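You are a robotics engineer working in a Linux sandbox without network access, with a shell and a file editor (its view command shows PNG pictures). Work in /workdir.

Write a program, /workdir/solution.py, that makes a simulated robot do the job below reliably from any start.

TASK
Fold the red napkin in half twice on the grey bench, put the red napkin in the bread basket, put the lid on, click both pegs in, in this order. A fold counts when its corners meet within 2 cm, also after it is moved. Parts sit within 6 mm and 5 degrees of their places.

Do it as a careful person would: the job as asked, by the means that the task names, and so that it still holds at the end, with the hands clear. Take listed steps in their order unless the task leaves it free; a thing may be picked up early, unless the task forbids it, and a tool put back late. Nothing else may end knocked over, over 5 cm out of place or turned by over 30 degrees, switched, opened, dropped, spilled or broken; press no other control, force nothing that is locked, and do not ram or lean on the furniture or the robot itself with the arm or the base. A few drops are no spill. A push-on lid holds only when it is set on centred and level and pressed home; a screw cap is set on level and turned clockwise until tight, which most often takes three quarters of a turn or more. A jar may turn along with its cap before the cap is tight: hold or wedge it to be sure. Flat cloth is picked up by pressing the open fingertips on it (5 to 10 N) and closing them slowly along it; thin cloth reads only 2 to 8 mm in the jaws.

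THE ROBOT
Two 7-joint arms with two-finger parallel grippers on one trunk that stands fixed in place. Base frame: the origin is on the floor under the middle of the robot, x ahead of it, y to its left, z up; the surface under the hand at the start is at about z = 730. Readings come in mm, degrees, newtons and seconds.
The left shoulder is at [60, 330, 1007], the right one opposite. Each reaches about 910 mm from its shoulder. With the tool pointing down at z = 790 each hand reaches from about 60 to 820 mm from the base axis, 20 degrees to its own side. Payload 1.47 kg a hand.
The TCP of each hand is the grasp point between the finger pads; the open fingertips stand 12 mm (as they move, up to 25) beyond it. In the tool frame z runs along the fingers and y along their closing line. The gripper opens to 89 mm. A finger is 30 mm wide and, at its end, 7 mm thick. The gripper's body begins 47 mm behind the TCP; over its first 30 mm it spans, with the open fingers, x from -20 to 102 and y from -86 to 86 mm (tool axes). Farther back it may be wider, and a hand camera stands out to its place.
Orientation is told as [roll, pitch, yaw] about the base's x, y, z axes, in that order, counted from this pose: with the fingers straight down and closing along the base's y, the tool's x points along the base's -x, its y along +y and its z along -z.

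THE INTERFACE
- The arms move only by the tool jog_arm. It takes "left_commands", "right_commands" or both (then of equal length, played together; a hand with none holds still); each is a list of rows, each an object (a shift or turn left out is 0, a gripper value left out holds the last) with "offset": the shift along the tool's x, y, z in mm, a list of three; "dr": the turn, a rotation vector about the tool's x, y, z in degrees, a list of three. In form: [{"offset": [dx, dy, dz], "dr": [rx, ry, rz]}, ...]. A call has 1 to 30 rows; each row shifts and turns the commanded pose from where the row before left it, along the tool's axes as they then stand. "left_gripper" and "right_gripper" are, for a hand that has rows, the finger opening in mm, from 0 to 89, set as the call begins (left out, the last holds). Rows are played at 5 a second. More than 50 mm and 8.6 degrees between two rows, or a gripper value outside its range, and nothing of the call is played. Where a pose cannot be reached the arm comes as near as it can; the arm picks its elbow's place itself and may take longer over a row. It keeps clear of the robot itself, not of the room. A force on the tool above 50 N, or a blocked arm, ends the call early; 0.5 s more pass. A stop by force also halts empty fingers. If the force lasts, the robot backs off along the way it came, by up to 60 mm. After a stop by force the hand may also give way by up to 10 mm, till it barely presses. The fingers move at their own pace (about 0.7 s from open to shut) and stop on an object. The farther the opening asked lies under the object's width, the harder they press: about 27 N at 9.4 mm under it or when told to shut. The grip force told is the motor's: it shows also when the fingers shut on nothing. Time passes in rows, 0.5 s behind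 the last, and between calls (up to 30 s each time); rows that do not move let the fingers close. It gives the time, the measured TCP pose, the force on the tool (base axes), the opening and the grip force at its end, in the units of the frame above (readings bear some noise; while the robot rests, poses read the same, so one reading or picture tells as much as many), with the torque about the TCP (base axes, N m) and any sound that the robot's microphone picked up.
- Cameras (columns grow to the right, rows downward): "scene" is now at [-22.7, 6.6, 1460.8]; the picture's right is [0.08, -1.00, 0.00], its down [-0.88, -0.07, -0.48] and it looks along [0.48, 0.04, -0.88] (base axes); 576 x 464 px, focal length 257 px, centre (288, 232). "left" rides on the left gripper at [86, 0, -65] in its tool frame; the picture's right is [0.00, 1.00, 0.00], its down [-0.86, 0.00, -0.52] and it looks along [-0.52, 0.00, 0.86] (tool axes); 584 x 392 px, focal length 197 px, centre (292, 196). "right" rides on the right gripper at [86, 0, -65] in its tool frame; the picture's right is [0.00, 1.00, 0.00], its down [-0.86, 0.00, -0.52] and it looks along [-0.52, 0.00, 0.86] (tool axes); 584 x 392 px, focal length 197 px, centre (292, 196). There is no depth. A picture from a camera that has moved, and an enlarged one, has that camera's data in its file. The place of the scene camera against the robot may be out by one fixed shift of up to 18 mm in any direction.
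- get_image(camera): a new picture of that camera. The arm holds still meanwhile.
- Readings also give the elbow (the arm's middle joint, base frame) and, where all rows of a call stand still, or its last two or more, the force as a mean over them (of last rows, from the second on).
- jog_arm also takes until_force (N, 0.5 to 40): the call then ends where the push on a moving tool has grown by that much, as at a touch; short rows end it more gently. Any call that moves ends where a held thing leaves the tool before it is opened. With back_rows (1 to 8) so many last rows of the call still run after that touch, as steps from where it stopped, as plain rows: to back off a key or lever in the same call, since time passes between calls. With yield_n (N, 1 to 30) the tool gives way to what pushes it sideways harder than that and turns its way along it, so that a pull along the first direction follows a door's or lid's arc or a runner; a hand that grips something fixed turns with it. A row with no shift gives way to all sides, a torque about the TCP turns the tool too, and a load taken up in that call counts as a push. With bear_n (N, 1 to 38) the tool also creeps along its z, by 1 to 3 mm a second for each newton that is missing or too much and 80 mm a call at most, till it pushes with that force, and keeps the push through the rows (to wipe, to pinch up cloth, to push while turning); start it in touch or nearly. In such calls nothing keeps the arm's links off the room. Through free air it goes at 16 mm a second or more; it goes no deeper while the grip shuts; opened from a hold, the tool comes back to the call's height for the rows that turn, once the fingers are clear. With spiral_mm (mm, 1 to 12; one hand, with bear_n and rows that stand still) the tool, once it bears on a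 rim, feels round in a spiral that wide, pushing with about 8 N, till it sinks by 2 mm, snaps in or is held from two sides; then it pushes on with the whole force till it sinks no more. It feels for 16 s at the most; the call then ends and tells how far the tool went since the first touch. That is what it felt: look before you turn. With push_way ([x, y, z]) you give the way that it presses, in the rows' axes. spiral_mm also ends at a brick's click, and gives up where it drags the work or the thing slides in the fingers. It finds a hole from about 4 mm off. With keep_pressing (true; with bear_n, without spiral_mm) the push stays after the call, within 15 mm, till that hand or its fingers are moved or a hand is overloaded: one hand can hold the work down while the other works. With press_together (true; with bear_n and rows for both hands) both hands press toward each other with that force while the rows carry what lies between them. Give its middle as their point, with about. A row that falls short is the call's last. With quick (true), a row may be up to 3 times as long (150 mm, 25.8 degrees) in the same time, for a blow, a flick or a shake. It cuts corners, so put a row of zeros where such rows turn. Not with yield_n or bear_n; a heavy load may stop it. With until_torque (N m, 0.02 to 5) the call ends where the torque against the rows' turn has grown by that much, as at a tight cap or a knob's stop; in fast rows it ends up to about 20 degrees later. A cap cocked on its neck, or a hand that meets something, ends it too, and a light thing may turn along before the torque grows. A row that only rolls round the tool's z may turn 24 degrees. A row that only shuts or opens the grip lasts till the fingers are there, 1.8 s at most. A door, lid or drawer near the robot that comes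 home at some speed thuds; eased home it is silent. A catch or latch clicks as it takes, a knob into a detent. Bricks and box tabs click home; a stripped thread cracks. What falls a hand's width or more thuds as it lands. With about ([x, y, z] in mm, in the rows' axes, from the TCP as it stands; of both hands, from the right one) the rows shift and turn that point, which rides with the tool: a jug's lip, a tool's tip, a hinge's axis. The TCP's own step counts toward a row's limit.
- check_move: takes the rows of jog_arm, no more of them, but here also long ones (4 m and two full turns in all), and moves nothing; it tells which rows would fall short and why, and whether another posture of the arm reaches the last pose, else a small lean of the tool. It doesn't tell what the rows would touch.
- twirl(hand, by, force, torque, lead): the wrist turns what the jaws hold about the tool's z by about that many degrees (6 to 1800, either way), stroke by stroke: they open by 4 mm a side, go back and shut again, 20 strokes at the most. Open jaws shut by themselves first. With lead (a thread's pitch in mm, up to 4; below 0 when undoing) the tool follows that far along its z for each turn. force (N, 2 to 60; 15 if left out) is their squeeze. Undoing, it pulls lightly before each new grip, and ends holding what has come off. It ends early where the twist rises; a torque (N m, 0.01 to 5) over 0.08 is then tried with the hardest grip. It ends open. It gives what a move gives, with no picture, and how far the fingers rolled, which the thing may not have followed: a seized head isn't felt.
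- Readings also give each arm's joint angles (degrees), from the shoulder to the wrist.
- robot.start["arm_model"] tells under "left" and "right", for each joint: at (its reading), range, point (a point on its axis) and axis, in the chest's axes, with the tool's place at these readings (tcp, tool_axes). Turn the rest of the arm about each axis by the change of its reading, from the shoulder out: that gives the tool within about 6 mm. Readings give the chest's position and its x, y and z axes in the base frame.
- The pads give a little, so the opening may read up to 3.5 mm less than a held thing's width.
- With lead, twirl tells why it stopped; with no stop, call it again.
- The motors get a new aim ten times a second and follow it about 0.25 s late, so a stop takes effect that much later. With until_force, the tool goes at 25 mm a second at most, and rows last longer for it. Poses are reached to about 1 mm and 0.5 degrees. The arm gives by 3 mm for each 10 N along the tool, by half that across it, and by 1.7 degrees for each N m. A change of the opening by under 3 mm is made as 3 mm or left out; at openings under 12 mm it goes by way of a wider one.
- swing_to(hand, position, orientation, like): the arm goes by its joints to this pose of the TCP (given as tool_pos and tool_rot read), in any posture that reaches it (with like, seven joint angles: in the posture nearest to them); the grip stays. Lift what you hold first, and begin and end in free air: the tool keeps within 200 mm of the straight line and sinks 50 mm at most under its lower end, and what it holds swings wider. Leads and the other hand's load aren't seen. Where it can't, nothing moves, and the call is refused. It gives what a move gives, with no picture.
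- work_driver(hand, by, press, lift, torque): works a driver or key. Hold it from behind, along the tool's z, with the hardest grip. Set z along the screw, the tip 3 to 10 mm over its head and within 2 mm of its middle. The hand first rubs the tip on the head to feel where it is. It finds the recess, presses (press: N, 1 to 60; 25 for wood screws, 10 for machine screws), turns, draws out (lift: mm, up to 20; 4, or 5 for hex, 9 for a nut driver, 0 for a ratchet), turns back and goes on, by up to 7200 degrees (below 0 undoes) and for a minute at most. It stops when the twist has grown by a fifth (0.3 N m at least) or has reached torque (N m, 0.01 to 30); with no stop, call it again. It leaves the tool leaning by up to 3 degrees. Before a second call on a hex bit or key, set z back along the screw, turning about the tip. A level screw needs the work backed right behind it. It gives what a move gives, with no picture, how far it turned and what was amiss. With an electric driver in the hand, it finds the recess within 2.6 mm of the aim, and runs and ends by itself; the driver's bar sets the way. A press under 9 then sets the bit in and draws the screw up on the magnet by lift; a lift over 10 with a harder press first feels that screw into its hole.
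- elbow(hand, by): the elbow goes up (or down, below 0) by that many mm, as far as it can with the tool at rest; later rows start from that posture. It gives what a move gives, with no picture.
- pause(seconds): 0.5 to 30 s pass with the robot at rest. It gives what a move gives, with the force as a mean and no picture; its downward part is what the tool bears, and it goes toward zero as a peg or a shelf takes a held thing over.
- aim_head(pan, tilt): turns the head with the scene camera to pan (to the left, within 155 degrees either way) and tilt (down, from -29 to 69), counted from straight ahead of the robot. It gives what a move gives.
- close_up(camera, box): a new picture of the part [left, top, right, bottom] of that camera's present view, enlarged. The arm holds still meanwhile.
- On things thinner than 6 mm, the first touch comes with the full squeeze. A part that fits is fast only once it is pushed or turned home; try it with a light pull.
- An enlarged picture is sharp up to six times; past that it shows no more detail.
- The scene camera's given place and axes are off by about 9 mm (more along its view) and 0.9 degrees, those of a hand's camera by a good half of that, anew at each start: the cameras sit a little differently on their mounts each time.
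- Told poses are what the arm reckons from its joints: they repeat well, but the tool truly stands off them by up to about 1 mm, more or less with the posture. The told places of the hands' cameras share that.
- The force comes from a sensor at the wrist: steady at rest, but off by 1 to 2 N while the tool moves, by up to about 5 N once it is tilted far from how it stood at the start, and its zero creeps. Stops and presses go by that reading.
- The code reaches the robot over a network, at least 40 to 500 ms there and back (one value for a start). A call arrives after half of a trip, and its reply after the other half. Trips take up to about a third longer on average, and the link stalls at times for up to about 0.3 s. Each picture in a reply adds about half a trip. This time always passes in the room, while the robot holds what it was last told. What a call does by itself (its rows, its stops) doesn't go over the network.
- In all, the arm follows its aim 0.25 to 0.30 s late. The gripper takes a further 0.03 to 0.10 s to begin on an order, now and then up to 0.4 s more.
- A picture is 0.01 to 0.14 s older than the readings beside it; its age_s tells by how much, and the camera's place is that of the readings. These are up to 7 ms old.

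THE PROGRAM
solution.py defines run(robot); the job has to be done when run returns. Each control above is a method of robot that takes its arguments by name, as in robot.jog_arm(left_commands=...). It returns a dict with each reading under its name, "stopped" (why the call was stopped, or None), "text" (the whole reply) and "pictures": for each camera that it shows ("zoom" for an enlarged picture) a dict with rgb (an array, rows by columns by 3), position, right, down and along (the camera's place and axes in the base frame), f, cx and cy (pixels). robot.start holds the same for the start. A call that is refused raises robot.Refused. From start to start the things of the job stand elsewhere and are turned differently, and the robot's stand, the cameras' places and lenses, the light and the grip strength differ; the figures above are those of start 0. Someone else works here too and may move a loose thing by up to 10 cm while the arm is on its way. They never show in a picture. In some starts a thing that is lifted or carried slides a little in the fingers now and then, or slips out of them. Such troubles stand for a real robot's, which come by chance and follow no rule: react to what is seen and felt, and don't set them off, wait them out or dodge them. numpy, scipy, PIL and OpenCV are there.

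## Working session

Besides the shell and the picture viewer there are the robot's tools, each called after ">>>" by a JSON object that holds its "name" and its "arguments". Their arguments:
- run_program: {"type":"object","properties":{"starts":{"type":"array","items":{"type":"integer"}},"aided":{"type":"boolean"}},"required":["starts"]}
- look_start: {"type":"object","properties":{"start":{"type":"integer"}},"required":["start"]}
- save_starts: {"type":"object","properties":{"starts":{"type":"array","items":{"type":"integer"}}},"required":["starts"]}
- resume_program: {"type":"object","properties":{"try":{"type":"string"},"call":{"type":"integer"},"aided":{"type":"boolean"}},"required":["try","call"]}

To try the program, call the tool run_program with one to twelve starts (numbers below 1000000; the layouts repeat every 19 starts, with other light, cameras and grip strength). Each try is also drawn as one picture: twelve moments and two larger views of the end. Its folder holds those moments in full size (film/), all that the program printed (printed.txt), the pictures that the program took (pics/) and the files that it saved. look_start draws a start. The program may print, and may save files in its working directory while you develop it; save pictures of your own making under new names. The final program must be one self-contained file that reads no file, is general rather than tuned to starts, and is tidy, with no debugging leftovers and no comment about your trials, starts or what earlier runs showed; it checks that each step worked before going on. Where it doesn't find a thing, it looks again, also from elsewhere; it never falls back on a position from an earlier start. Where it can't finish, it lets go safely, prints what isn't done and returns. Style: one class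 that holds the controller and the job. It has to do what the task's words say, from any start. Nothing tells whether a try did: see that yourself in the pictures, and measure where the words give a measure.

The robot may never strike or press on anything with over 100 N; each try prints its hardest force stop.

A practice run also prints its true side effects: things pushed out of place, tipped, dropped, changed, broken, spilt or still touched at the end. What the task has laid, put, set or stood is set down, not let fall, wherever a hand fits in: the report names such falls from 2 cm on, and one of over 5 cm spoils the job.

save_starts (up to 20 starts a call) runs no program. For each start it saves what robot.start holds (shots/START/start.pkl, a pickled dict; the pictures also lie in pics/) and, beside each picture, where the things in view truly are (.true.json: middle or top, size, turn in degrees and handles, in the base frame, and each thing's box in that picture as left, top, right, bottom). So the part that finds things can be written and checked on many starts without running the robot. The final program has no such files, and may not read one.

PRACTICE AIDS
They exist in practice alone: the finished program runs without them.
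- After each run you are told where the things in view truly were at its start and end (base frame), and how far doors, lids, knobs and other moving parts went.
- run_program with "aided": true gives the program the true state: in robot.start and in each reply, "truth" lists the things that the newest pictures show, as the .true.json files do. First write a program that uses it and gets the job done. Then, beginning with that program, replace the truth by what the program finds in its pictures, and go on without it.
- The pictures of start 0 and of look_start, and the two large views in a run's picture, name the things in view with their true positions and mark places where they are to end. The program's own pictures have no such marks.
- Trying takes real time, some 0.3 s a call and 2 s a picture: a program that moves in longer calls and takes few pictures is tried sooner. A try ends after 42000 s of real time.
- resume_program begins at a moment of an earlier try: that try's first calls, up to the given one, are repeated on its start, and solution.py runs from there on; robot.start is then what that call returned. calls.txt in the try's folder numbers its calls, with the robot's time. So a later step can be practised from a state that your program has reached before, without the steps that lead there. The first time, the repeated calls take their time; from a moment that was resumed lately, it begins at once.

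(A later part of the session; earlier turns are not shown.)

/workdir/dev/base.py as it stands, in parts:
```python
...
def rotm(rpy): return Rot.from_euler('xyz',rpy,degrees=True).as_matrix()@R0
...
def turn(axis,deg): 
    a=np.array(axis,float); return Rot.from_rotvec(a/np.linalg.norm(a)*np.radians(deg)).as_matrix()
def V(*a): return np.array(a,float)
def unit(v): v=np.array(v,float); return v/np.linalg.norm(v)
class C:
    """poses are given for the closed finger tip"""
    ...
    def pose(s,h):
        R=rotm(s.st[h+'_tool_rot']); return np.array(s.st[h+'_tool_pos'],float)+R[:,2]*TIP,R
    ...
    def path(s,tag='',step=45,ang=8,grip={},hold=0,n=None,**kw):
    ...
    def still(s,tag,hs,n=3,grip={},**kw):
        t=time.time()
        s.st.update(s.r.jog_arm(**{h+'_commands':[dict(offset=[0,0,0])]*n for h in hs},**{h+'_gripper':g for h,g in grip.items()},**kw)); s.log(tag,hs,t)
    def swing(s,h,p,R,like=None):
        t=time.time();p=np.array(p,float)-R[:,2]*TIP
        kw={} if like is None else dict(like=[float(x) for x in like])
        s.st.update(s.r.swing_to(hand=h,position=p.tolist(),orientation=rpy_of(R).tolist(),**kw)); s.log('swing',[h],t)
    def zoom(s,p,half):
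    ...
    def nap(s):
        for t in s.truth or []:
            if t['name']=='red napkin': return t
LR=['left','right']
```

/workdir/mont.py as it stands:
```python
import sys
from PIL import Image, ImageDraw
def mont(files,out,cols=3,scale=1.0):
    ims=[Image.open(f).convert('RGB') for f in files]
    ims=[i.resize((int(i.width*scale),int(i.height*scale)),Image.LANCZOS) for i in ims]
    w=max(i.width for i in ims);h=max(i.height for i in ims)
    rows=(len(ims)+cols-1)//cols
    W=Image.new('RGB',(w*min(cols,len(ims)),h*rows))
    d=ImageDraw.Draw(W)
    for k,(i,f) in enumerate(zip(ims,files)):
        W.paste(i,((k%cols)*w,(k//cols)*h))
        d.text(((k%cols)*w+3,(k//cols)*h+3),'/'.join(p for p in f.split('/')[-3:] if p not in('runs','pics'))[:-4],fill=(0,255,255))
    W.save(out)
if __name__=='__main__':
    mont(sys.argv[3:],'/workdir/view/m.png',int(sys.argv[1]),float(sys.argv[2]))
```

>>> {"name": "run_program", "arguments": {"starts": [0,19,38,57], "aided": true}}

```text
start 0: the program ran to its end; ended at 22 s after 20 calls; force stops 0; side effects: none; picture: runs/004_start0/film.png
truly, at the start (base frame, mm): red napkin middle [426.0, 38.0, 750.0], its own corners [[520.0, 85.0, 731.0], [451.0, -18.0, 731.0], [446.0, -89.0, 735.0], [336.0, 157.0, 731.0]], 30% lying open; grey bench top [475.0, 40.0, 730.0], turned -90.0 degrees; bread basket top [450.0, -345.0, 734.0], turned -55.0 degrees; bread basket middle [450.0, -345.0, 757.0], turned -55.0 degrees; woven basket lid middle [383.0, 411.0, 757.0], turned -104.0 degrees; red lid peg middle [394.0, 187.0, 740.0], turned 7.0 degrees; red lid peg middle [235.0, 171.0, 740.0], turned -21.0 degrees
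truly, at the end (base frame, mm): red napkin middle [526.0, 16.0, 733.0], its own corners [[382.0, 91.0, 734.0], [344.0, -104.0, 731.0], [596.0, -166.0, 741.0], [605.0, 143.0, 731.0]], 65% lying open; grey bench top [475.0, 40.0, 730.0], turned -90.0 degrees; bread basket top [450.0, -345.0, 734.0], turned -55.0 degrees; bread basket middle [450.0, -345.0, 757.0], turned -55.0 degrees; woven basket lid middle [383.0, 411.0, 757.0], turned -104.0 degrees; red lid peg middle [394.0, 187.0, 740.0], turned 7.0 degrees; red lid peg middle [235.0, 171.0, 740.0], turned -21.0 degrees
158.0, 1027.0]] 0.14 1096.0 {'centre': [336.0, 53.0, 956.0], 'corners': [[315.0, 162.0, 815.0], [330.0, -126.0, 1072.0], [330.0, -126.0, 1072.0], [346.0, 166.0, 880.0]]}
[13.8 real 12.2] stretch 
     left [ 329.8  164.9 1060.1] [0.2, -0.1, 90.0] F [0.4, 0.1, -0.3] open 2.0 27.2 J [30, -31, 1, 126, 1, 85, -59]
     right [ 329.6 -104.5 1060.1] [-0.3, 0.1, -89.8] F [-0.1, 0.8, 0.0] open 2.0 27.3 J [83, -30, -32, 121, -16, 86, -35]
   NAP [[296.0, 107.0, 817.0], [326.0, -62.0, 778.0], [329.0, -131.0, 1072.0], [335.0, 168.0, 1029.0]] 0.13 1095.0 {'centre': [339.0, 53.0, 957.0], 'corners': [[315.0, 162.0, 1055.0], [329.0, -131.0, 1072.0], [329.0, -131.0, 1072.0], [353.0, 167.0, 862.0]]}
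[15.2 real 12.7] stretch 
     left [ 330.4  170.  1059.8] [0.2, -0.1, 90.0] F [-0.2, -1.9, -0.3] open 2.0 27.0 J [30, -32, 1, 126, 0, 85, -60]
     right [ 330.  -109.9 1060.1] [-0.3, 0.2, -89.8] F [0.1, 2.2, 0.1] open 2.0 26.9 J [83, -31, -32, 121, -16, 86, -35]
   NAP [[289.0, 119.0, 816.0], [324.0, -71.0, 782.0], [330.0, -137.0, 1071.0], [338.0, 178.0, 1035.0]] 0.13 1092.0 {'centre': [342.0, 49.0, 958.0], 'corners': [[330.0, -137.0, 1071.0], [330.0, -137.0, 1071.0], [363.0, 158.0, 860.0], [323.0, 172.0, 1042.0]]}
[19.2 real 32.8] lay 
     left [620.9 133.3 737.8] [0.1, 0.0, 89.9] F [-0.8, 0.2, 4.4] open 2.0 27.1 J [20, 39, -1, 97, 1, 44, -71]
     right [ 619.9 -144.7  736.1] [-0.3, 0.1, -89.7] F [0.5, 1.5, 0.6] open 2.0 27.0 J [52, 48, -41, 96, 39, 52, -95]
   NAP [[382.0, 91.0, 734.0], [344.0, -104.0, 731.0], [619.0, -171.0, 748.0], [614.0, 148.0, 731.0]] 0.64 770.0 {'centre': [527.0, 16.0, 735.0], 'corners': [[344.0, -104.0, 731.0], [619.0, -171.0, 748.0], [625.0, 134.0, 731.0], [394.0, 158.0, 739.0]]}
[20.7 real 11.3] open 
     left [620.8 133.4 737.3] [0.1, -0.1, 89.9] F [0.0, 0.0, 0.0] open 40.0 0.0 J [20, 39, -1, 97, 1, 44, -71]
     right [ 619.7 -145.   735.9] [-0.3, 0.1, -89.7] F [-0.1, 0.1, 0.2] open 40.0 0.2 J [52, 48, -41, 96, 39, 52, -96]
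[22.2 real 7.1] up 
     left [619.7 208.6 849.7] [0.1, 0.0, 89.9] F [0.2, 0.3, -0.3] open 40.0 0.0 J [14, 25, -2, 100, 1, 56, -78]
     right [ 620.  -207.8  850. ] [-0.3, 0.1, -89.7] F [-0.5, 0.3, -0.3] open 40.0 0.0 J [54, 36, -51, 98, 31, 62, -98]
   NAP [[382.0, 91.0, 734.0], [344.0, -104.0, 731.0], [596.0, -166.0, 741.0], [605.0, 143.0, 731.0]] 0.65 769.0 {'centre': [526.0, 16.0, 733.0], 'corners': [[344.0, -104.0, 731.0], [634.0, -145.0, 731.0], [643.0, 110.0, 744.0], [394.0, 159.0, 739.0]]}
Mon Dec 28 15:50:09 2026

start 19: the program ran to its end; ended at 34 s after 20 calls; force stops 0; side effects: none; picture: runs/004_start19/film.png
truly, at the start (base frame, mm): red napkin middle [426.0, 38.0, 750.0], its own corners [[520.0, 85.0, 731.0], [451.0, -18.0, 731.0], [446.0, -89.0, 735.0], [336.0, 157.0, 731.0]], 30% lying open; grey bench top [475.0, 40.0, 730.0], turned -90.0 degrees; bread basket top [450.0, -345.0, 734.0], turned -55.0 degrees; bread basket middle [450.0, -345.0, 757.0], turned -55.0 degrees; woven basket lid middle [383.0, 411.0, 757.0], turned -104.0 degrees; red lid peg middle [394.0, 187.0, 740.0], turned 7.0 degrees; red lid peg middle [235.0, 171.0, 740.0], turned -21.0 degrees
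truly, at the end (base frame, mm): red napkin middle [505.0, 16.0, 734.0], its own corners [[369.0, 99.0, 732.0], [317.0, -103.0, 731.0], [611.0, -169.0, 752.0], [605.0, 131.0, 731.0]], 67% lying open; grey bench top [475.0, 40.0, 730.0], turned -90.0 degrees; bread basket top [450.0, -345.0, 734.0], turned -55.0 degrees; bread basket middle [450.0, -345.0, 757.0], turned -55.0 degrees; woven basket lid middle [383.0, 411.0, 757.0], turned -104.0 degrees; red lid peg middle [394.0, 187.0, 740.0], turned 7.0 degrees; red lid peg middle [235.0, 171.0, 740.0], turned -21.0 degrees
4.0]] 0.18 1084.0 {'centre': [339.0, 48.0, 938.0], 'corners': [[329.0, -120.0, 1071.0], [329.0, -120.0, 1071.0], [370.0, 153.0, 794.0], [284.0, 130.0, 804.0]]}
[22.0 real 13.7] stretch 
     left [ 330.1  165.4 1060.3] [0.3, -0.3, 90.0] F [0.0, -0.2, -0.5] open 2.0 3.7 J [30, -31, 1, 126, 0, 85, -59]
     right [ 330.3 -105.1 1060.6] [-0.4, 0.1, -90.1] F [0.3, 0.1, 0.0] open 2.0 27.5 J [96, -35, -40, 120, -22, 89, -28]
   NAP [[284.0, 134.0, 805.0], [326.0, -72.0, 764.0], [330.0, -126.0, 1072.0], [338.0, 166.0, 1036.0]] 0.17 1085.0 {'centre': [339.0, 48.0, 941.0], 'corners': [[284.0, 134.0, 805.0], [330.0, -126.0, 1072.0], [330.0, -126.0, 1072.0], [366.0, 157.0, 847.0]]}
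[24.2 real 15.6] stretch 
     left [ 329.7  169.5 1059.3] [0.3, -0.3, 90.0] F [0.0, -0.1, -0.4] open 2.0 3.9 J [30, -32, 0, 126, 0, 85, -59]
     right [ 330.3 -109.9 1060.1] [-0.4, 0.1, -90.1] F [-0.2, 0.1, 0.3] open 2.0 27.8 J [95, -36, -40, 120, -22, 89, -28]
   NAP [[284.0, 144.0, 804.0], [327.0, -74.0, 765.0], [329.0, -130.0, 1071.0], [338.0, 170.0, 1035.0]] 0.16 1084.0 {'centre': [339.0, 49.0, 941.0], 'corners': [[284.0, 144.0, 804.0], [329.0, -130.0, 1071.0], [329.0, -130.0, 1071.0], [369.0, 157.0, 846.0]]}
[28.9 real 37.9] lay 
     left [621.8 131.3 736.8] [0.1, 0.0, 90.1] F [-0.1, -0.1, -0.1] open 2.0 4.4 J [21, 39, -2, 96, 2, 44, -72]
     right [ 621.2 -144.   736.9] [-0.2, -0.1, -90.0] F [0.1, 0.0, 0.3] open 2.0 28.2 J [159, -52, -130, 95, -47, 56, -44]
   NAP [[369.0, 99.0, 732.0], [317.0, -103.0, 731.0], [621.0, -164.0, 750.0], [606.0, 130.0, 731.0]] 0.65 763.0 {'centre': [505.0, 17.0, 735.0], 'corners': [[317.0, -103.0, 731.0], [621.0, -164.0, 750.0], [635.0, 113.0, 735.0], [377.0, 165.0, 735.0]]}
[31.1 real 13.8] open 
     left [620.7 132.4 736.9] [0.0, -0.1, 90.0] F [0.0, 0.0, -0.1] open 40.0 0.1 J [21, 39, -2, 97, 2, 44, -72]
     right [ 621.1 -144.   736.9] [-0.3, -0.1, -90.1] F [0.2, -0.2, 0.2] open 40.0 0.0 J [159, -52, -130, 95, -47, 56, -44]
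[33.0 real 8.8] up 
     left [621.  207.1 849.8] [0.0, 0.0, 90.1] F [0.0, 0.0, -0.1] open 40.0 0.1 J [15, 25, -3, 99, 1, 56, -78]
     right [ 620.2 -207.8  850.2] [-0.2, 0.0, -90.1] F [0.0, -0.1, 0.4] open 40.0 0.0 J [146, -41, -121, 97, -38, 65, -54]
   NAP [[369.0, 99.0, 732.0], [317.0, -103.0, 731.0], [611.0, -169.0, 752.0], [605.0, 131.0, 731.0]] 0.67 758.0 {'centre': [505.0, 16.0, 734.0], 'corners': [[317.0, -103.0, 731.0], [611.0, -169.0, 752.0], [631.0, 116.0, 753.0], [378.0, 165.0, 732.0]]}
Mon Dec 28 15:51:29 2026

start 38: the program ran to its end; ended at 29 s after 20 calls; force stops 0; side effects: none; picture: runs/004_start38/film.png
truly, at the start (base frame, mm): red napkin middle [426.0, 38.0, 750.0], its own corners [[520.0, 85.0, 731.0], [451.0, -18.0, 731.0], [446.0, -89.0, 735.0], [336.0, 157.0, 731.0]], 30% lying open; grey bench top [475.0, 40.0, 730.0], turned -90.0 degrees; bread basket top [450.0, -345.0, 734.0], turned -55.0 degrees; bread basket middle [450.0, -345.0, 757.0], turned -55.0 degrees; woven basket lid middle [383.0, 411.0, 757.0], turned -104.0 degrees; red lid peg middle [394.0, 187.0, 740.0], turned 7.0 degrees; red lid peg middle [235.0, 171.0, 740.0], turned -21.0 degrees
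truly, at the end (base frame, mm): red napkin middle [530.0, -16.0, 735.0], its own corners [[373.0, 101.0, 733.0], [410.0, -169.0, 731.0], [601.0, -195.0, 731.0], [612.0, 122.0, 751.0]], 60% lying open; grey bench top [475.0, 40.0, 730.0], turned -90.0 degrees; bread basket top [450.0, -345.0, 734.0], turned -55.0 degrees; bread basket middle [450.0, -345.0, 757.0], turned -55.0 degrees; woven basket lid middle [383.0, 411.0, 757.0], turned -104.0 degrees; red lid peg middle [394.0, 187.0, 740.0], turned 7.0 degrees; red lid peg middle [235.0, 171.0, 740.0], turned -21.0 degrees
0, 1029.0]] 0.13 1090.0 {'centre': [336.0, 36.0, 967.0], 'corners': [[287.0, 153.0, 814.0], [330.0, -132.0, 1077.0], [330.0, -132.0, 1077.0], [345.0, 164.0, 1040.0]]}
[19.3 real 11.4] stretch 
     left [ 329.8  164.9 1060.5] [-0.1, -0.2, 90.2] F [0.0, -0.8, 0.0] open 2.0 7.2 J [32, -31, 0, 126, 0, 85, -58]
     right [ 329.9 -104.9 1059.8] [0.0, -0.1, -90.0] F [0.1, 0.9, -0.1] open 2.4 9.4 J [84, -31, -33, 121, -16, 86, -34]
   NAP [[288.0, 156.0, 815.0], [311.0, -95.0, 823.0], [330.0, -128.0, 1070.0], [331.0, 181.0, 1031.0]] 0.15 1090.0 {'centre': [340.0, 35.0, 969.0], 'corners': [[288.0, 156.0, 815.0], [330.0, -128.0, 1070.0], [330.0, -128.0, 1070.0], [343.0, 173.0, 1041.0]]}
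[20.7 real 12.3] stretch 
     left [ 330.2  169.  1060.3] [-0.1, -0.1, 90.2] F [0.1, -3.9, -0.1] open 2.0 7.5 J [32, -32, 0, 127, 0, 85, -59]
     right [ 329.9 -108.8 1060.3] [0.0, 0.2, -89.9] F [0.0, 4.2, -0.2] open 2.4 9.9 J [84, -32, -33, 121, -16, 86, -34]
   NAP [[293.0, 163.0, 814.0], [319.0, -117.0, 828.0], [330.0, -128.0, 1067.0], [334.0, 190.0, 1036.0]] 0.13 1091.0 {'centre': [339.0, 32.0, 969.0], 'corners': [[293.0, 163.0, 814.0], [309.0, -112.0, 841.0], [330.0, -128.0, 1067.0], [345.0, 180.0, 1044.0]]}
[24.7 real 36.8] lay 
     left [619.5 132.6 736.8] [0.0, -0.1, 90.2] F [0.6, -2.8, 0.3] open 2.0 6.9 J [22, 39, -3, 97, 2, 44, -72]
     right [ 619.4 -143.9  736.8] [-0.2, -0.3, -89.7] F [-1.4, 2.9, 3.7] open 2.4 9.8 J [53, 48, -43, 96, 40, 52, -96]
   NAP [[369.0, 100.0, 733.0], [410.0, -168.0, 731.0], [619.0, -163.0, 744.0], [614.0, 152.0, 737.0]] 0.57 766.0 {'centre': [531.0, -4.0, 736.0], 'corners': [[371.0, 131.0, 731.0], [410.0, -168.0, 731.0], [619.0, -163.0, 744.0], [614.0, 152.0, 737.0]]}
[26.9 real 20.8] open 
     left [619.5 133.7 735.6] [-0.1, -0.1, 90.2] F [0.2, 0.0, 0.1] open 40.0 0.0 J [22, 39, -3, 98, 2, 44, -72]
     right [ 619.4 -143.2  737.4] [-0.1, -0.2, -89.8] F [-0.2, 0.6, 0.0] open 40.5 0.0 J [53, 48, -43, 96, 40, 52, -96]
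[28.5 real 8.9] up 
     left [620.6 207.2 851.2] [-0.1, -0.1, 90.2] F [0.1, -0.2, 0.3] open 40.0 0.0 J [16, 25, -4, 99, 2, 56, -79]
     right [ 620.4 -207.8  848.2] [-0.1, -0.2, -89.8] F [0.1, 0.6, -0.2] open 40.5 0.0 J [54, 36, -51, 98, 31, 62, -98]
   NAP [[373.0, 101.0, 733.0], [410.0, -169.0, 731.0], [601.0, -195.0, 731.0], [612.0, 122.0, 751.0]] 0.6 763.0 {'centre': [530.0, -16.0, 735.0], 'corners': [[410.0, -169.0, 731.0], [613.0, -194.0, 741.0], [623.0, 114.0, 740.0], [378.0, 132.0, 731.0]]}
Mon Dec 28 15:51:19 2026

start 57: the program ran to its end; ended at 25 s after 20 calls; force stops 0; side effects: none; picture: runs/004_start57/film.png
truly, at the start (base frame, mm): red napkin middle [426.0, 38.0, 750.0], its own corners [[520.0, 85.0, 731.0], [451.0, -18.0, 731.0], [446.0, -89.0, 735.0], [336.0, 157.0, 731.0]], 30% lying open; grey bench top [475.0, 40.0, 730.0], turned -90.0 degrees; bread basket top [450.0, -345.0, 734.0], turned -55.0 degrees; bread basket middle [450.0, -345.0, 757.0], turned -55.0 degrees; woven basket lid middle [383.0, 411.0, 757.0], turned -104.0 degrees; red lid peg middle [394.0, 187.0, 740.0], turned 7.0 degrees; red lid peg middle [235.0, 171.0, 740.0], turned -21.0 degrees
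truly, at the end (base frame, mm): red napkin middle [530.0, 14.0, 734.0], its own corners [[394.0, 84.0, 732.0], [358.0, -123.0, 731.0], [594.0, -165.0, 731.0], [620.0, 155.0, 731.0]], 64% lying open; grey bench top [475.0, 40.0, 730.0], turned -90.0 degrees; bread basket top [450.0, -345.0, 734.0], turned -55.0 degrees; bread basket middle [450.0, -345.0, 757.0], turned -55.0 degrees; woven basket lid middle [383.0, 411.0, 757.0], turned -104.0 degrees; red lid peg middle [394.0, 187.0, 740.0], turned 7.0 degrees; red lid peg middle [235.0, 171.0, 740.0], turned -21.0 degrees
1.0, 178.0, 1079.0]] 0.15 1093.0 {'centre': [340.0, 50.0, 952.0], 'corners': [[279.0, 143.0, 815.0], [329.0, -126.0, 1068.0], [329.0, -126.0, 1068.0], [363.0, 157.0, 855.0]]}
[16.9 real 10.5] stretch 
     left [ 330.1  165.6 1060.1] [0.5, 0.0, 90.1] F [0.1, -0.3, -0.2] open 2.7 9.6 J [30, -31, 1, 126, 1, 85, -59]
     right [ 329.8 -105.  1060.7] [0.2, 0.0, -90.2] F [0.0, 0.1, 0.0] open 1.9 21.0 J [81, -30, -31, 121, -15, 86, -35]
   NAP [[283.0, 151.0, 814.0], [329.0, -87.0, 790.0], [330.0, -132.0, 1069.0], [331.0, 184.0, 1079.0]] 0.14 1093.0 {'centre': [342.0, 49.0, 955.0], 'corners': [[283.0, 151.0, 814.0], [330.0, -132.0, 1069.0], [330.0, -132.0, 1069.0], [368.0, 154.0, 855.0]]}
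[18.3 real 10.4] stretch 
     left [ 330.   169.1 1059.9] [0.5, 0.0, 90.1] F [0.0, -1.5, -0.2] open 2.7 10.4 J [30, -31, 1, 126, 0, 86, -60]
     right [ 330.3 -109.8 1059.4] [0.2, 0.1, -90.2] F [0.1, 1.2, -0.3] open 1.9 21.4 J [81, -31, -31, 122, -15, 86, -35]
   NAP [[280.0, 155.0, 815.0], [334.0, -89.0, 789.0], [330.0, -136.0, 1068.0], [330.0, 187.0, 1079.0]] 0.12 1093.0 {'centre': [344.0, 48.0, 956.0], 'corners': [[280.0, 155.0, 815.0], [330.0, -136.0, 1068.0], [330.0, -136.0, 1068.0], [330.0, 187.0, 1079.0]]}
[22.2 real 38.8] lay 
     left [620.6 133.4 736.9] [0.6, 0.0, 90.1] F [-0.1, -2.1, -0.1] open 2.7 10.0 J [20, 39, -2, 96, 2, 45, -72]
     right [ 618.5 -144.9  735.8] [0.0, -0.4, -90.1] F [-0.4, 1.4, 1.1] open 1.9 21.0 J [52, 47, -40, 97, 37, 51, -94]
   NAP [[388.0, 78.0, 732.0], [357.0, -127.0, 731.0], [618.0, -172.0, 745.0], [621.0, 152.0, 756.0]] 0.62 772.0 {'centre': [527.0, 12.0, 735.0], 'corners': [[357.0, -127.0, 731.0], [618.0, -172.0, 745.0], [621.0, 152.0, 756.0], [385.0, 144.0, 731.0]]}
[23.6 real 10.1] open 
     left [620.5 133.7 736.7] [0.5, 0.0, 90.1] F [0.0, -0.4, 0.0] open 39.5 0.0 J [20, 39, -2, 97, 2, 45, -72]
     right [ 618.4 -144.9  735.9] [0.0, -0.4, -90.1] F [0.0, 0.0, 0.0] open 39.9 0.1 J [52, 47, -40, 97, 37, 51, -94]
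[24.9 real 6.1] up 
     left [619.9 207.1 850.7] [0.4, 0.1, 90.1] F [-0.1, -0.3, 0.1] open 39.5 0.0 J [15, 25, -3, 99, 2, 56, -79]
     right [ 620.7 -207.6  850.4] [0.1, -0.4, -90.1] F [0.4, -0.4, 0.0] open 39.9 0.0 J [52, 35, -49, 98, 29, 61, -96]
   NAP [[394.0, 84.0, 732.0], [358.0, -123.0, 731.0], [594.0, -165.0, 731.0], [620.0, 155.0, 731.0]] 0.64 760.0 {'centre': [530.0, 14.0, 734.0], 'corners': [[358.0, -123.0, 731.0], [594.0, -165.0, 731.0], [655.0, 116.0, 747.0], [392.0, 148.0, 732.0]]}
Mon Dec 28 15:50:41 2026
```

```bash
cd /workdir; for s in 0 19 38 57; do head -14 runs/004_start$s/printed.txt | cut -c1-200 | grep -v NAP | sed -n '1p;8,14p'; done; ls runs/004_start0/pics/*.png; python3 mont.py 4 0.8 $(for s in 0 19 38 57; do ls runs/004_start$s/pics/*.png | grep -v /000 | sed -n '2p;7p;8p;9p'; done)
```

```text
variant 0 Mon Dec 28 15:47:19 2026
[5.2 real 5.6] touch 
     left [337.7 128.1 731.4] [0.2, -0.1, 93.1] F [-0.1, 0.4, 0.6] open 34.8 0.0 J [31, 4, 5, 155, -1, 21, -50]
     right [436.2 -62.4 731. ] [-0.1, 0.0, -70.0] F [-0.3, 0.5, 1.2] open 34.4 0.1 J [75, 26, -39, 129, 30, 34, -96]
[7.7 real 18.2] close 
     left [338.5 127.2 731.1] [0.2, 0.3, 93.0] F [-0.2, 0.5, 6.4] open 2.0 26.6 J [31, 4, 5, 155, 0, 21, -51]
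     right [436.6 -61.9 730.9] [0.1, -0.1, -70.0] F [-0.4, 0.4, 6.1] open 2.0 27.2 J [75, 26, -38, 129, 30, 33, -96]
[10.7 real 29.6] lift 
variant 1 Mon Dec 28 15:47:18 2026
[6.0 real 6.8] touch 
     left [337.7 134.  731.3] [0.2, 0.1, 93.2] F [-0.1, -0.1, 1.4] open 30.0 0.4 J [31, 4, 4, 156, 0, 21, -52]
     right [438.4 -68.2 730.6] [-0.2, 0.0, -70.4] F [0.1, -0.3, 2.3] open 30.0 0.1 J [161, -34, -127, 128, -44, 40, -44]
[12.9 real 59.8] close 
     left [337.8 133.7 730.9] [0.1, 0.2, 93.2] F [-0.4, -0.1, 6.9] open 2.0 4.1 J [31, 4, 4, 156, 0, 21, -52]
     right [438.  -67.8 730.3] [0.1, 0.1, -70.2] F [-0.5, 0.0, 5.5] open 2.4 3.7 J [160, -34, -127, 128, -45, 39, -44]
[16.9 real 31.6] lift 
variant 2 Mon Dec 28 15:47:16 2026
[6.1 real 7.4] touch 
     left [337.8 121.9 730.4] [-0.2, 0.0, 92.6] F [0.2, 0.0, 0.1] open 44.9 0.1 J [33, 5, 3, 154, -1, 21, -50]
     right [434.5 -55.  731. ] [0.0, 0.2, -70.0] F [0.2, -0.2, 0.3] open 45.2 0.1 J [76, 27, -39, 128, 31, 34, -96]
[12.2 real 65.2] close 
     left [338.6 121.4 730.9] [-0.3, 0.2, 92.7] F [-0.3, 0.0, 6.8] open 2.4 7.5 J [33, 5, 4, 154, -1, 20, -50]
     right [435.2 -53.7 731. ] [0.0, 0.2, -70.2] F [-1.0, -0.3, 8.2] open 2.4 10.0 J [76, 27, -38, 128, 30, 34, -95]
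[15.4 real 31.5] lift 
variant 3 Mon Dec 28 15:47:16 2026
[5.0 real 4.8] touch 
     left [337.8 131.7 730.5] [-0.1, 0.2, 93.2] F [-0.1, -0.2, 0.1] open 54.7 0.0 J [31, 4, 4, 156, 0, 20, -51]
     right [437.  -65.  730.6] [-0.1, -0.1, -69.9] F [-0.1, 0.1, 0.1] open 54.7 0.0 J [73, 26, -36, 129, 28, 33, -95]
[11.2 real 59.4] close 
     left [338.2 131.  731. ] [-0.5, 0.2, 93.1] F [0.6, -0.6, 3.5] open 2.7 9.9 J [31, 4, 4, 156, -1, 20, -50]
     right [437.8 -64.5 730.8] [0.0, 0.3, -69.8] F [-2.9, -0.3, 9.4] open 1.9 21.3 J [72, 26, -36, 129, 28, 33, -96]
[14.1 real 29.8] lift 
runs/004_start0/pics/000_left.png
runs/004_start0/pics/000_right.png
runs/004_start0/pics/000_scene.png
runs/004_start0/pics/005_zoom.png
runs/004_start0/pics/007_zoom.png
runs/004_start0/pics/010_scene.png
runs/004_start0/pics/011_zoom.png
runs/004_start0/pics/013_zoom.png
runs/004_start0/pics/015_zoom.png
runs/004_start0/pics/017_zoom.png
runs/004_start0/pics/020_zoom.png
runs/004_start0/pics/023_zoom.png
```

View /workdir/view/m.png

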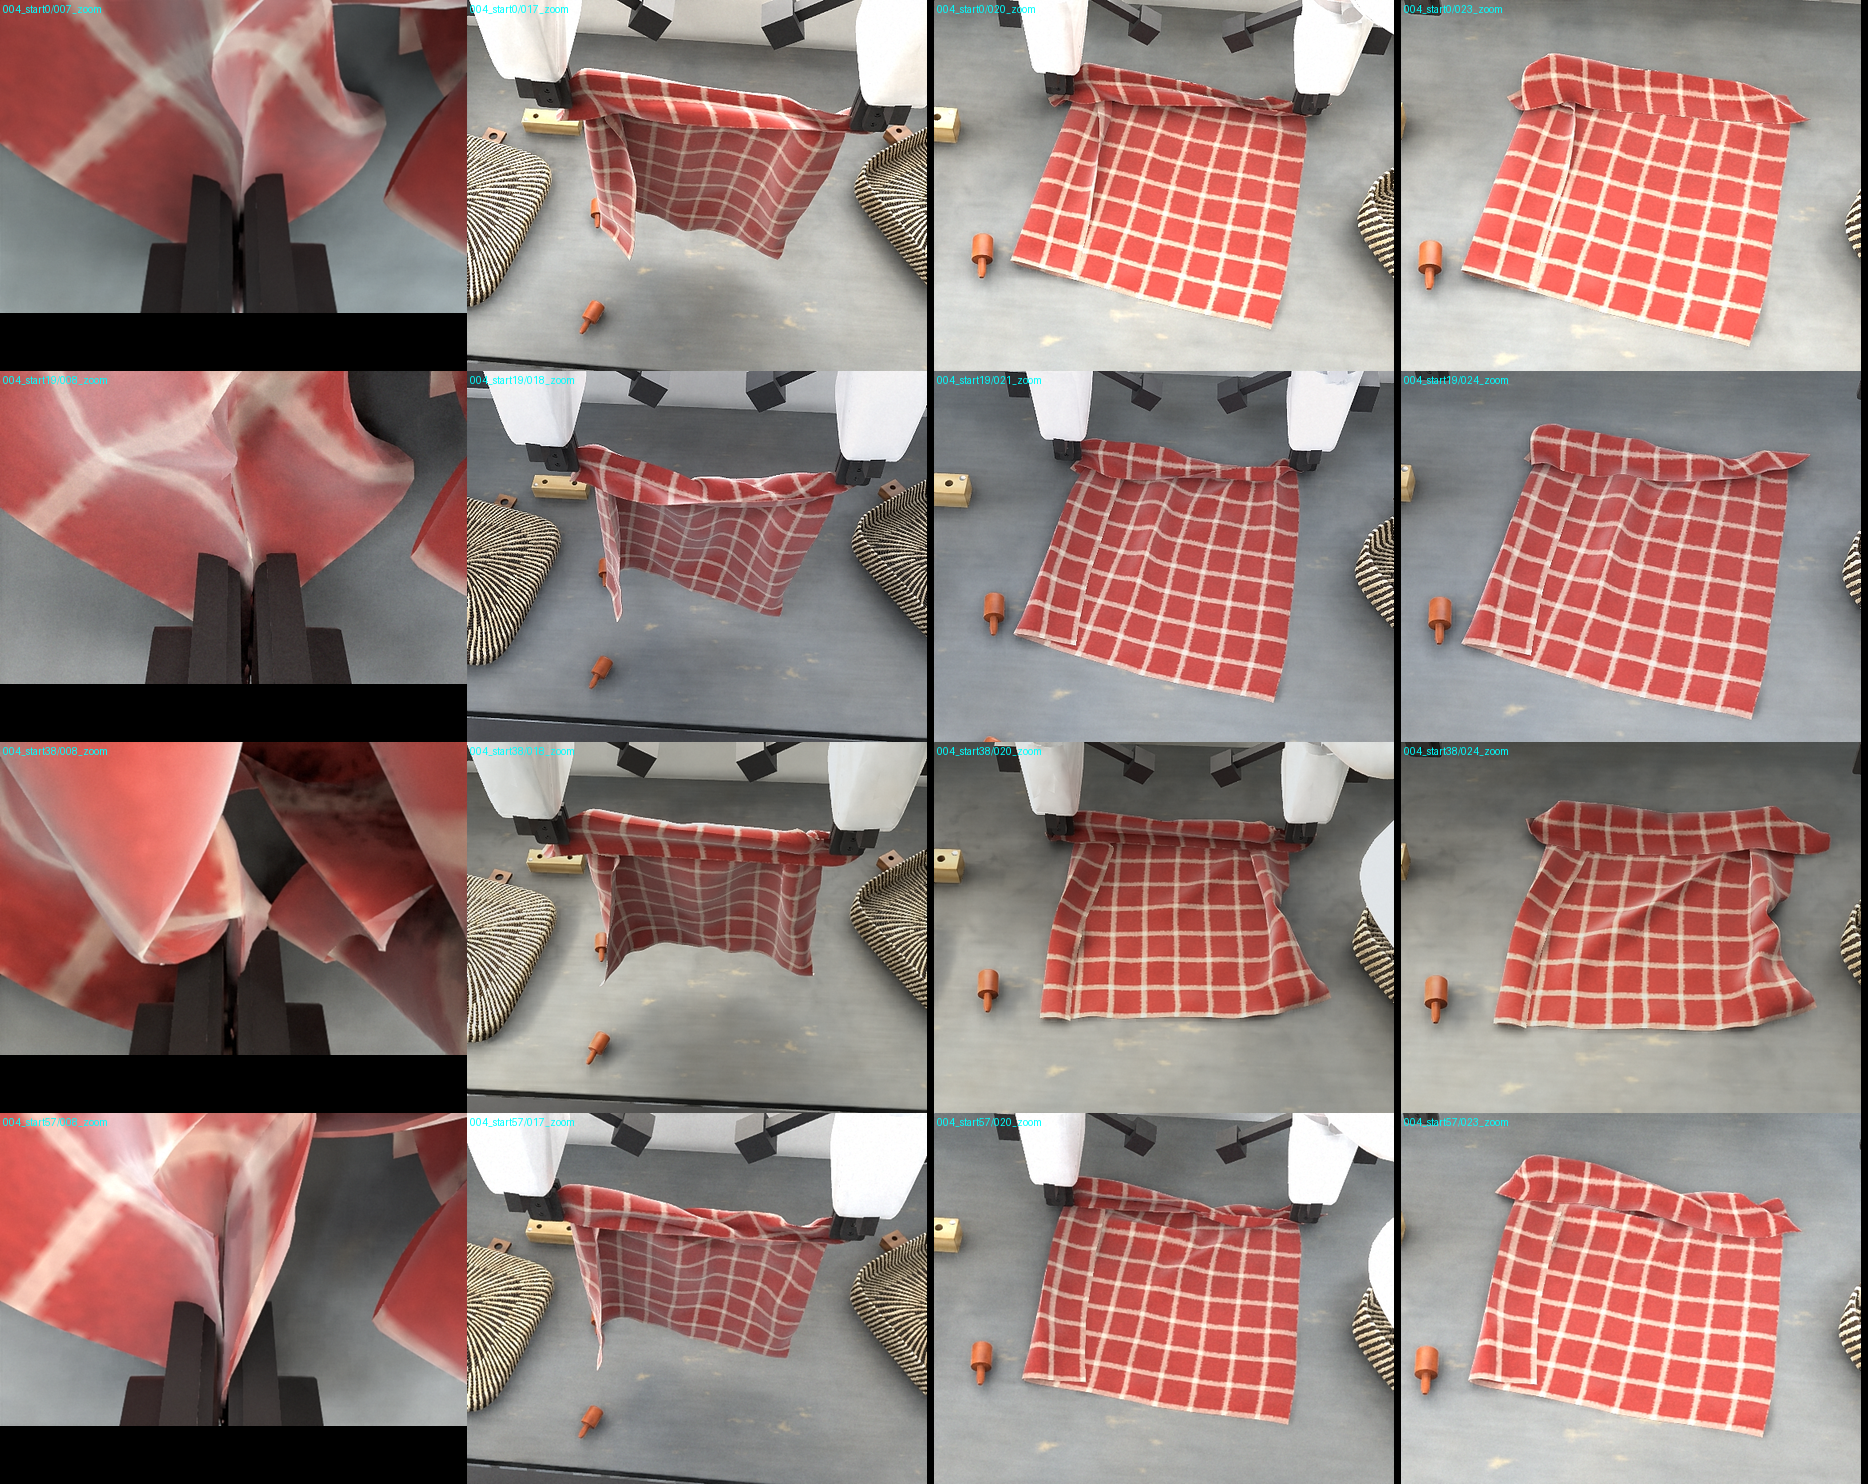

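```bash
cd /workdir && cat >> dev/base.py << 'EOF'
import os,builtins
_log=open('log.txt','a',buffering=1)
def print(*a,**k): builtins.print(*a,file=_log,**k)
def variant(): return int(os.getcwd().split('start')[-1].split('_')[0])//19
def home(c):
    c.swing('left',[380,300,1000],rotm([0,0,180]),like=[5,-10,0,120,0,70,0])
    c.swing('right',[380,-300,1000],rotm([0,0,180]),like=[5,-10,0,120,0,70,0])
def yaw_of(e): return np.degrees(np.arctan2(e[1],e[0]))
def flat(v): return V(v[0],v[1],0)
def corners(c,at=(470,20,730),half=200):
    c.zoom(at,half); return [V(p[0],p[1],730) for p in c.nap()['own_corners']]
def pinch(c,tg,op,slow=True):
    c.path('above',**{h:[(p+UP*70,R),(p+UP*5,R)] for h,(p,R) in tg.items()},grip={h:op for h in tg})
    if slow: c.still('close',list(tg),3,grip={h:0 for h in tg},bear_n=7)
    else:
        c.path('press',**{h:(p-UP*1.0,R) for h,(p,R) in tg.items()})
        c.still('close',list(tg),1,grip={h:0 for h in tg})
EOF
cat > dev/e3.py << 'EOF'
def run(robot):
    c=C(robot); k=variant(); print('variant',k,time.ctime())
    op,s=[(40,30),(30,37),(35,24),(50,40),(24,31),(30,20)][k%6]; slow=k<6; ins=18; L=320
    home(c)
    def spot(cn,e1,e2): return cn+e1*ins+e2*(s-op/2), rotm([0,0,yaw_of(e1)])
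    def grab(tg):
        c.path('above',**{h:[(p+UP*80,R),(p+UP*5,R)] for h,(p,R) in tg.items()},grip={h:op for h in tg})
        if slow:
            c.still('touch',LR,1,bear_n=7)
            c.still('close',list(tg),3,grip={h:0 for h in tg},bear_n=7)
        else:
            c.path('press',**{h:(p-UP*1.0,R) for h,(p,R) in tg.items()})
            c.still('close',list(tg),1,grip={h:0 for h in tg})
        robot.close_up(camera='right',box=[242,185,342,255])
    Rl=rotm([0,0,270]); Rr=rotm([0,0,90]); yc=0; w=L/2-ins-2
    def both(way): return dict(left=[(V(x,yc+w,730+z),Rl) for x,z in way],right=[(V(x,yc-w,730+z),Rr) for x,z in way])
    def lay(x1,d):
        x0=x1-d*(L-s+40)
        c.path('lift',**{h:(c.pose(h)[0]+UP*70,None) for h in LR})
        c.path('lift',**both([(x0,L-s+20)]),hold=3)
        c.zoom([x0,0,900],220)
        c.path('lay',**both([(x1-d*20,20),(x1,6)]),step=35)
        c.still('open',LR,1,grip=dict(left=op+10,right=op+10))
        c.path('up',left=[(V(x1+d*20,yc+w,790),None),(V(x1,yc+w+90,900),None)],right=[(V(x1+d*20,yc-w,790),None),(V(x1,yc-w-90,900),None)])
    grab(dict(left=spot(V(336,157,730),unit([-.8,-.6,0]),unit([.6,-.8,0])),right=spot(V(446,-89,730),unit([-.97,.22,0]),unit([.22,.97,0]))))
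    lay(330,-1)
    P=corners(c)
    e=unit(P[1]-P[0]); n=np.cross(e,UP)
    grab(dict(left=spot(P[0],e,n),right=spot(P[1],-e,n)))
    lay(600,1)
    P=corners(c)
    e=unit(P[2]-P[3]); n=-np.cross(e,UP)
    tg=dict(left=spot(P[3],e,n),right=spot(P[2],-e,n)); grab(tg)
    end=dict(left=P[0]+e*ins-n*(s+2),right=P[1]-e*ins-n*(s+2))
    ax=np.cross(UP,n)
    c.path('fold',**{h:[(tg[h][0]+(end[h]-tg[h][0])*f+UP*z,turn(ax,t)@tg[h][1]) for f,z,t in[(0.12,50,5),(0.4,105,20),(0.65,95,35),(0.92,35,45),(1,10,45)]] for h in LR},step=25)
    c.zoom([540,0,730],180)
    c.path('open',**{h:(end[h]+UP*22-n*0,None) for h in LR},grip=dict(left=36,right=36),n=1,hold=1)
    c.zoom([540,0,730],180)
    c.path('off',**{h:[(end[h]+UP*26+n*45,None),(end[h]+UP*120+n*45,tg[h][1])] for h in LR},step=25)
    corners(c)
    print(time.ctime())
EOF
cat dev/base.py dev/e3.py > solution.py
```

```text
(no output)
```

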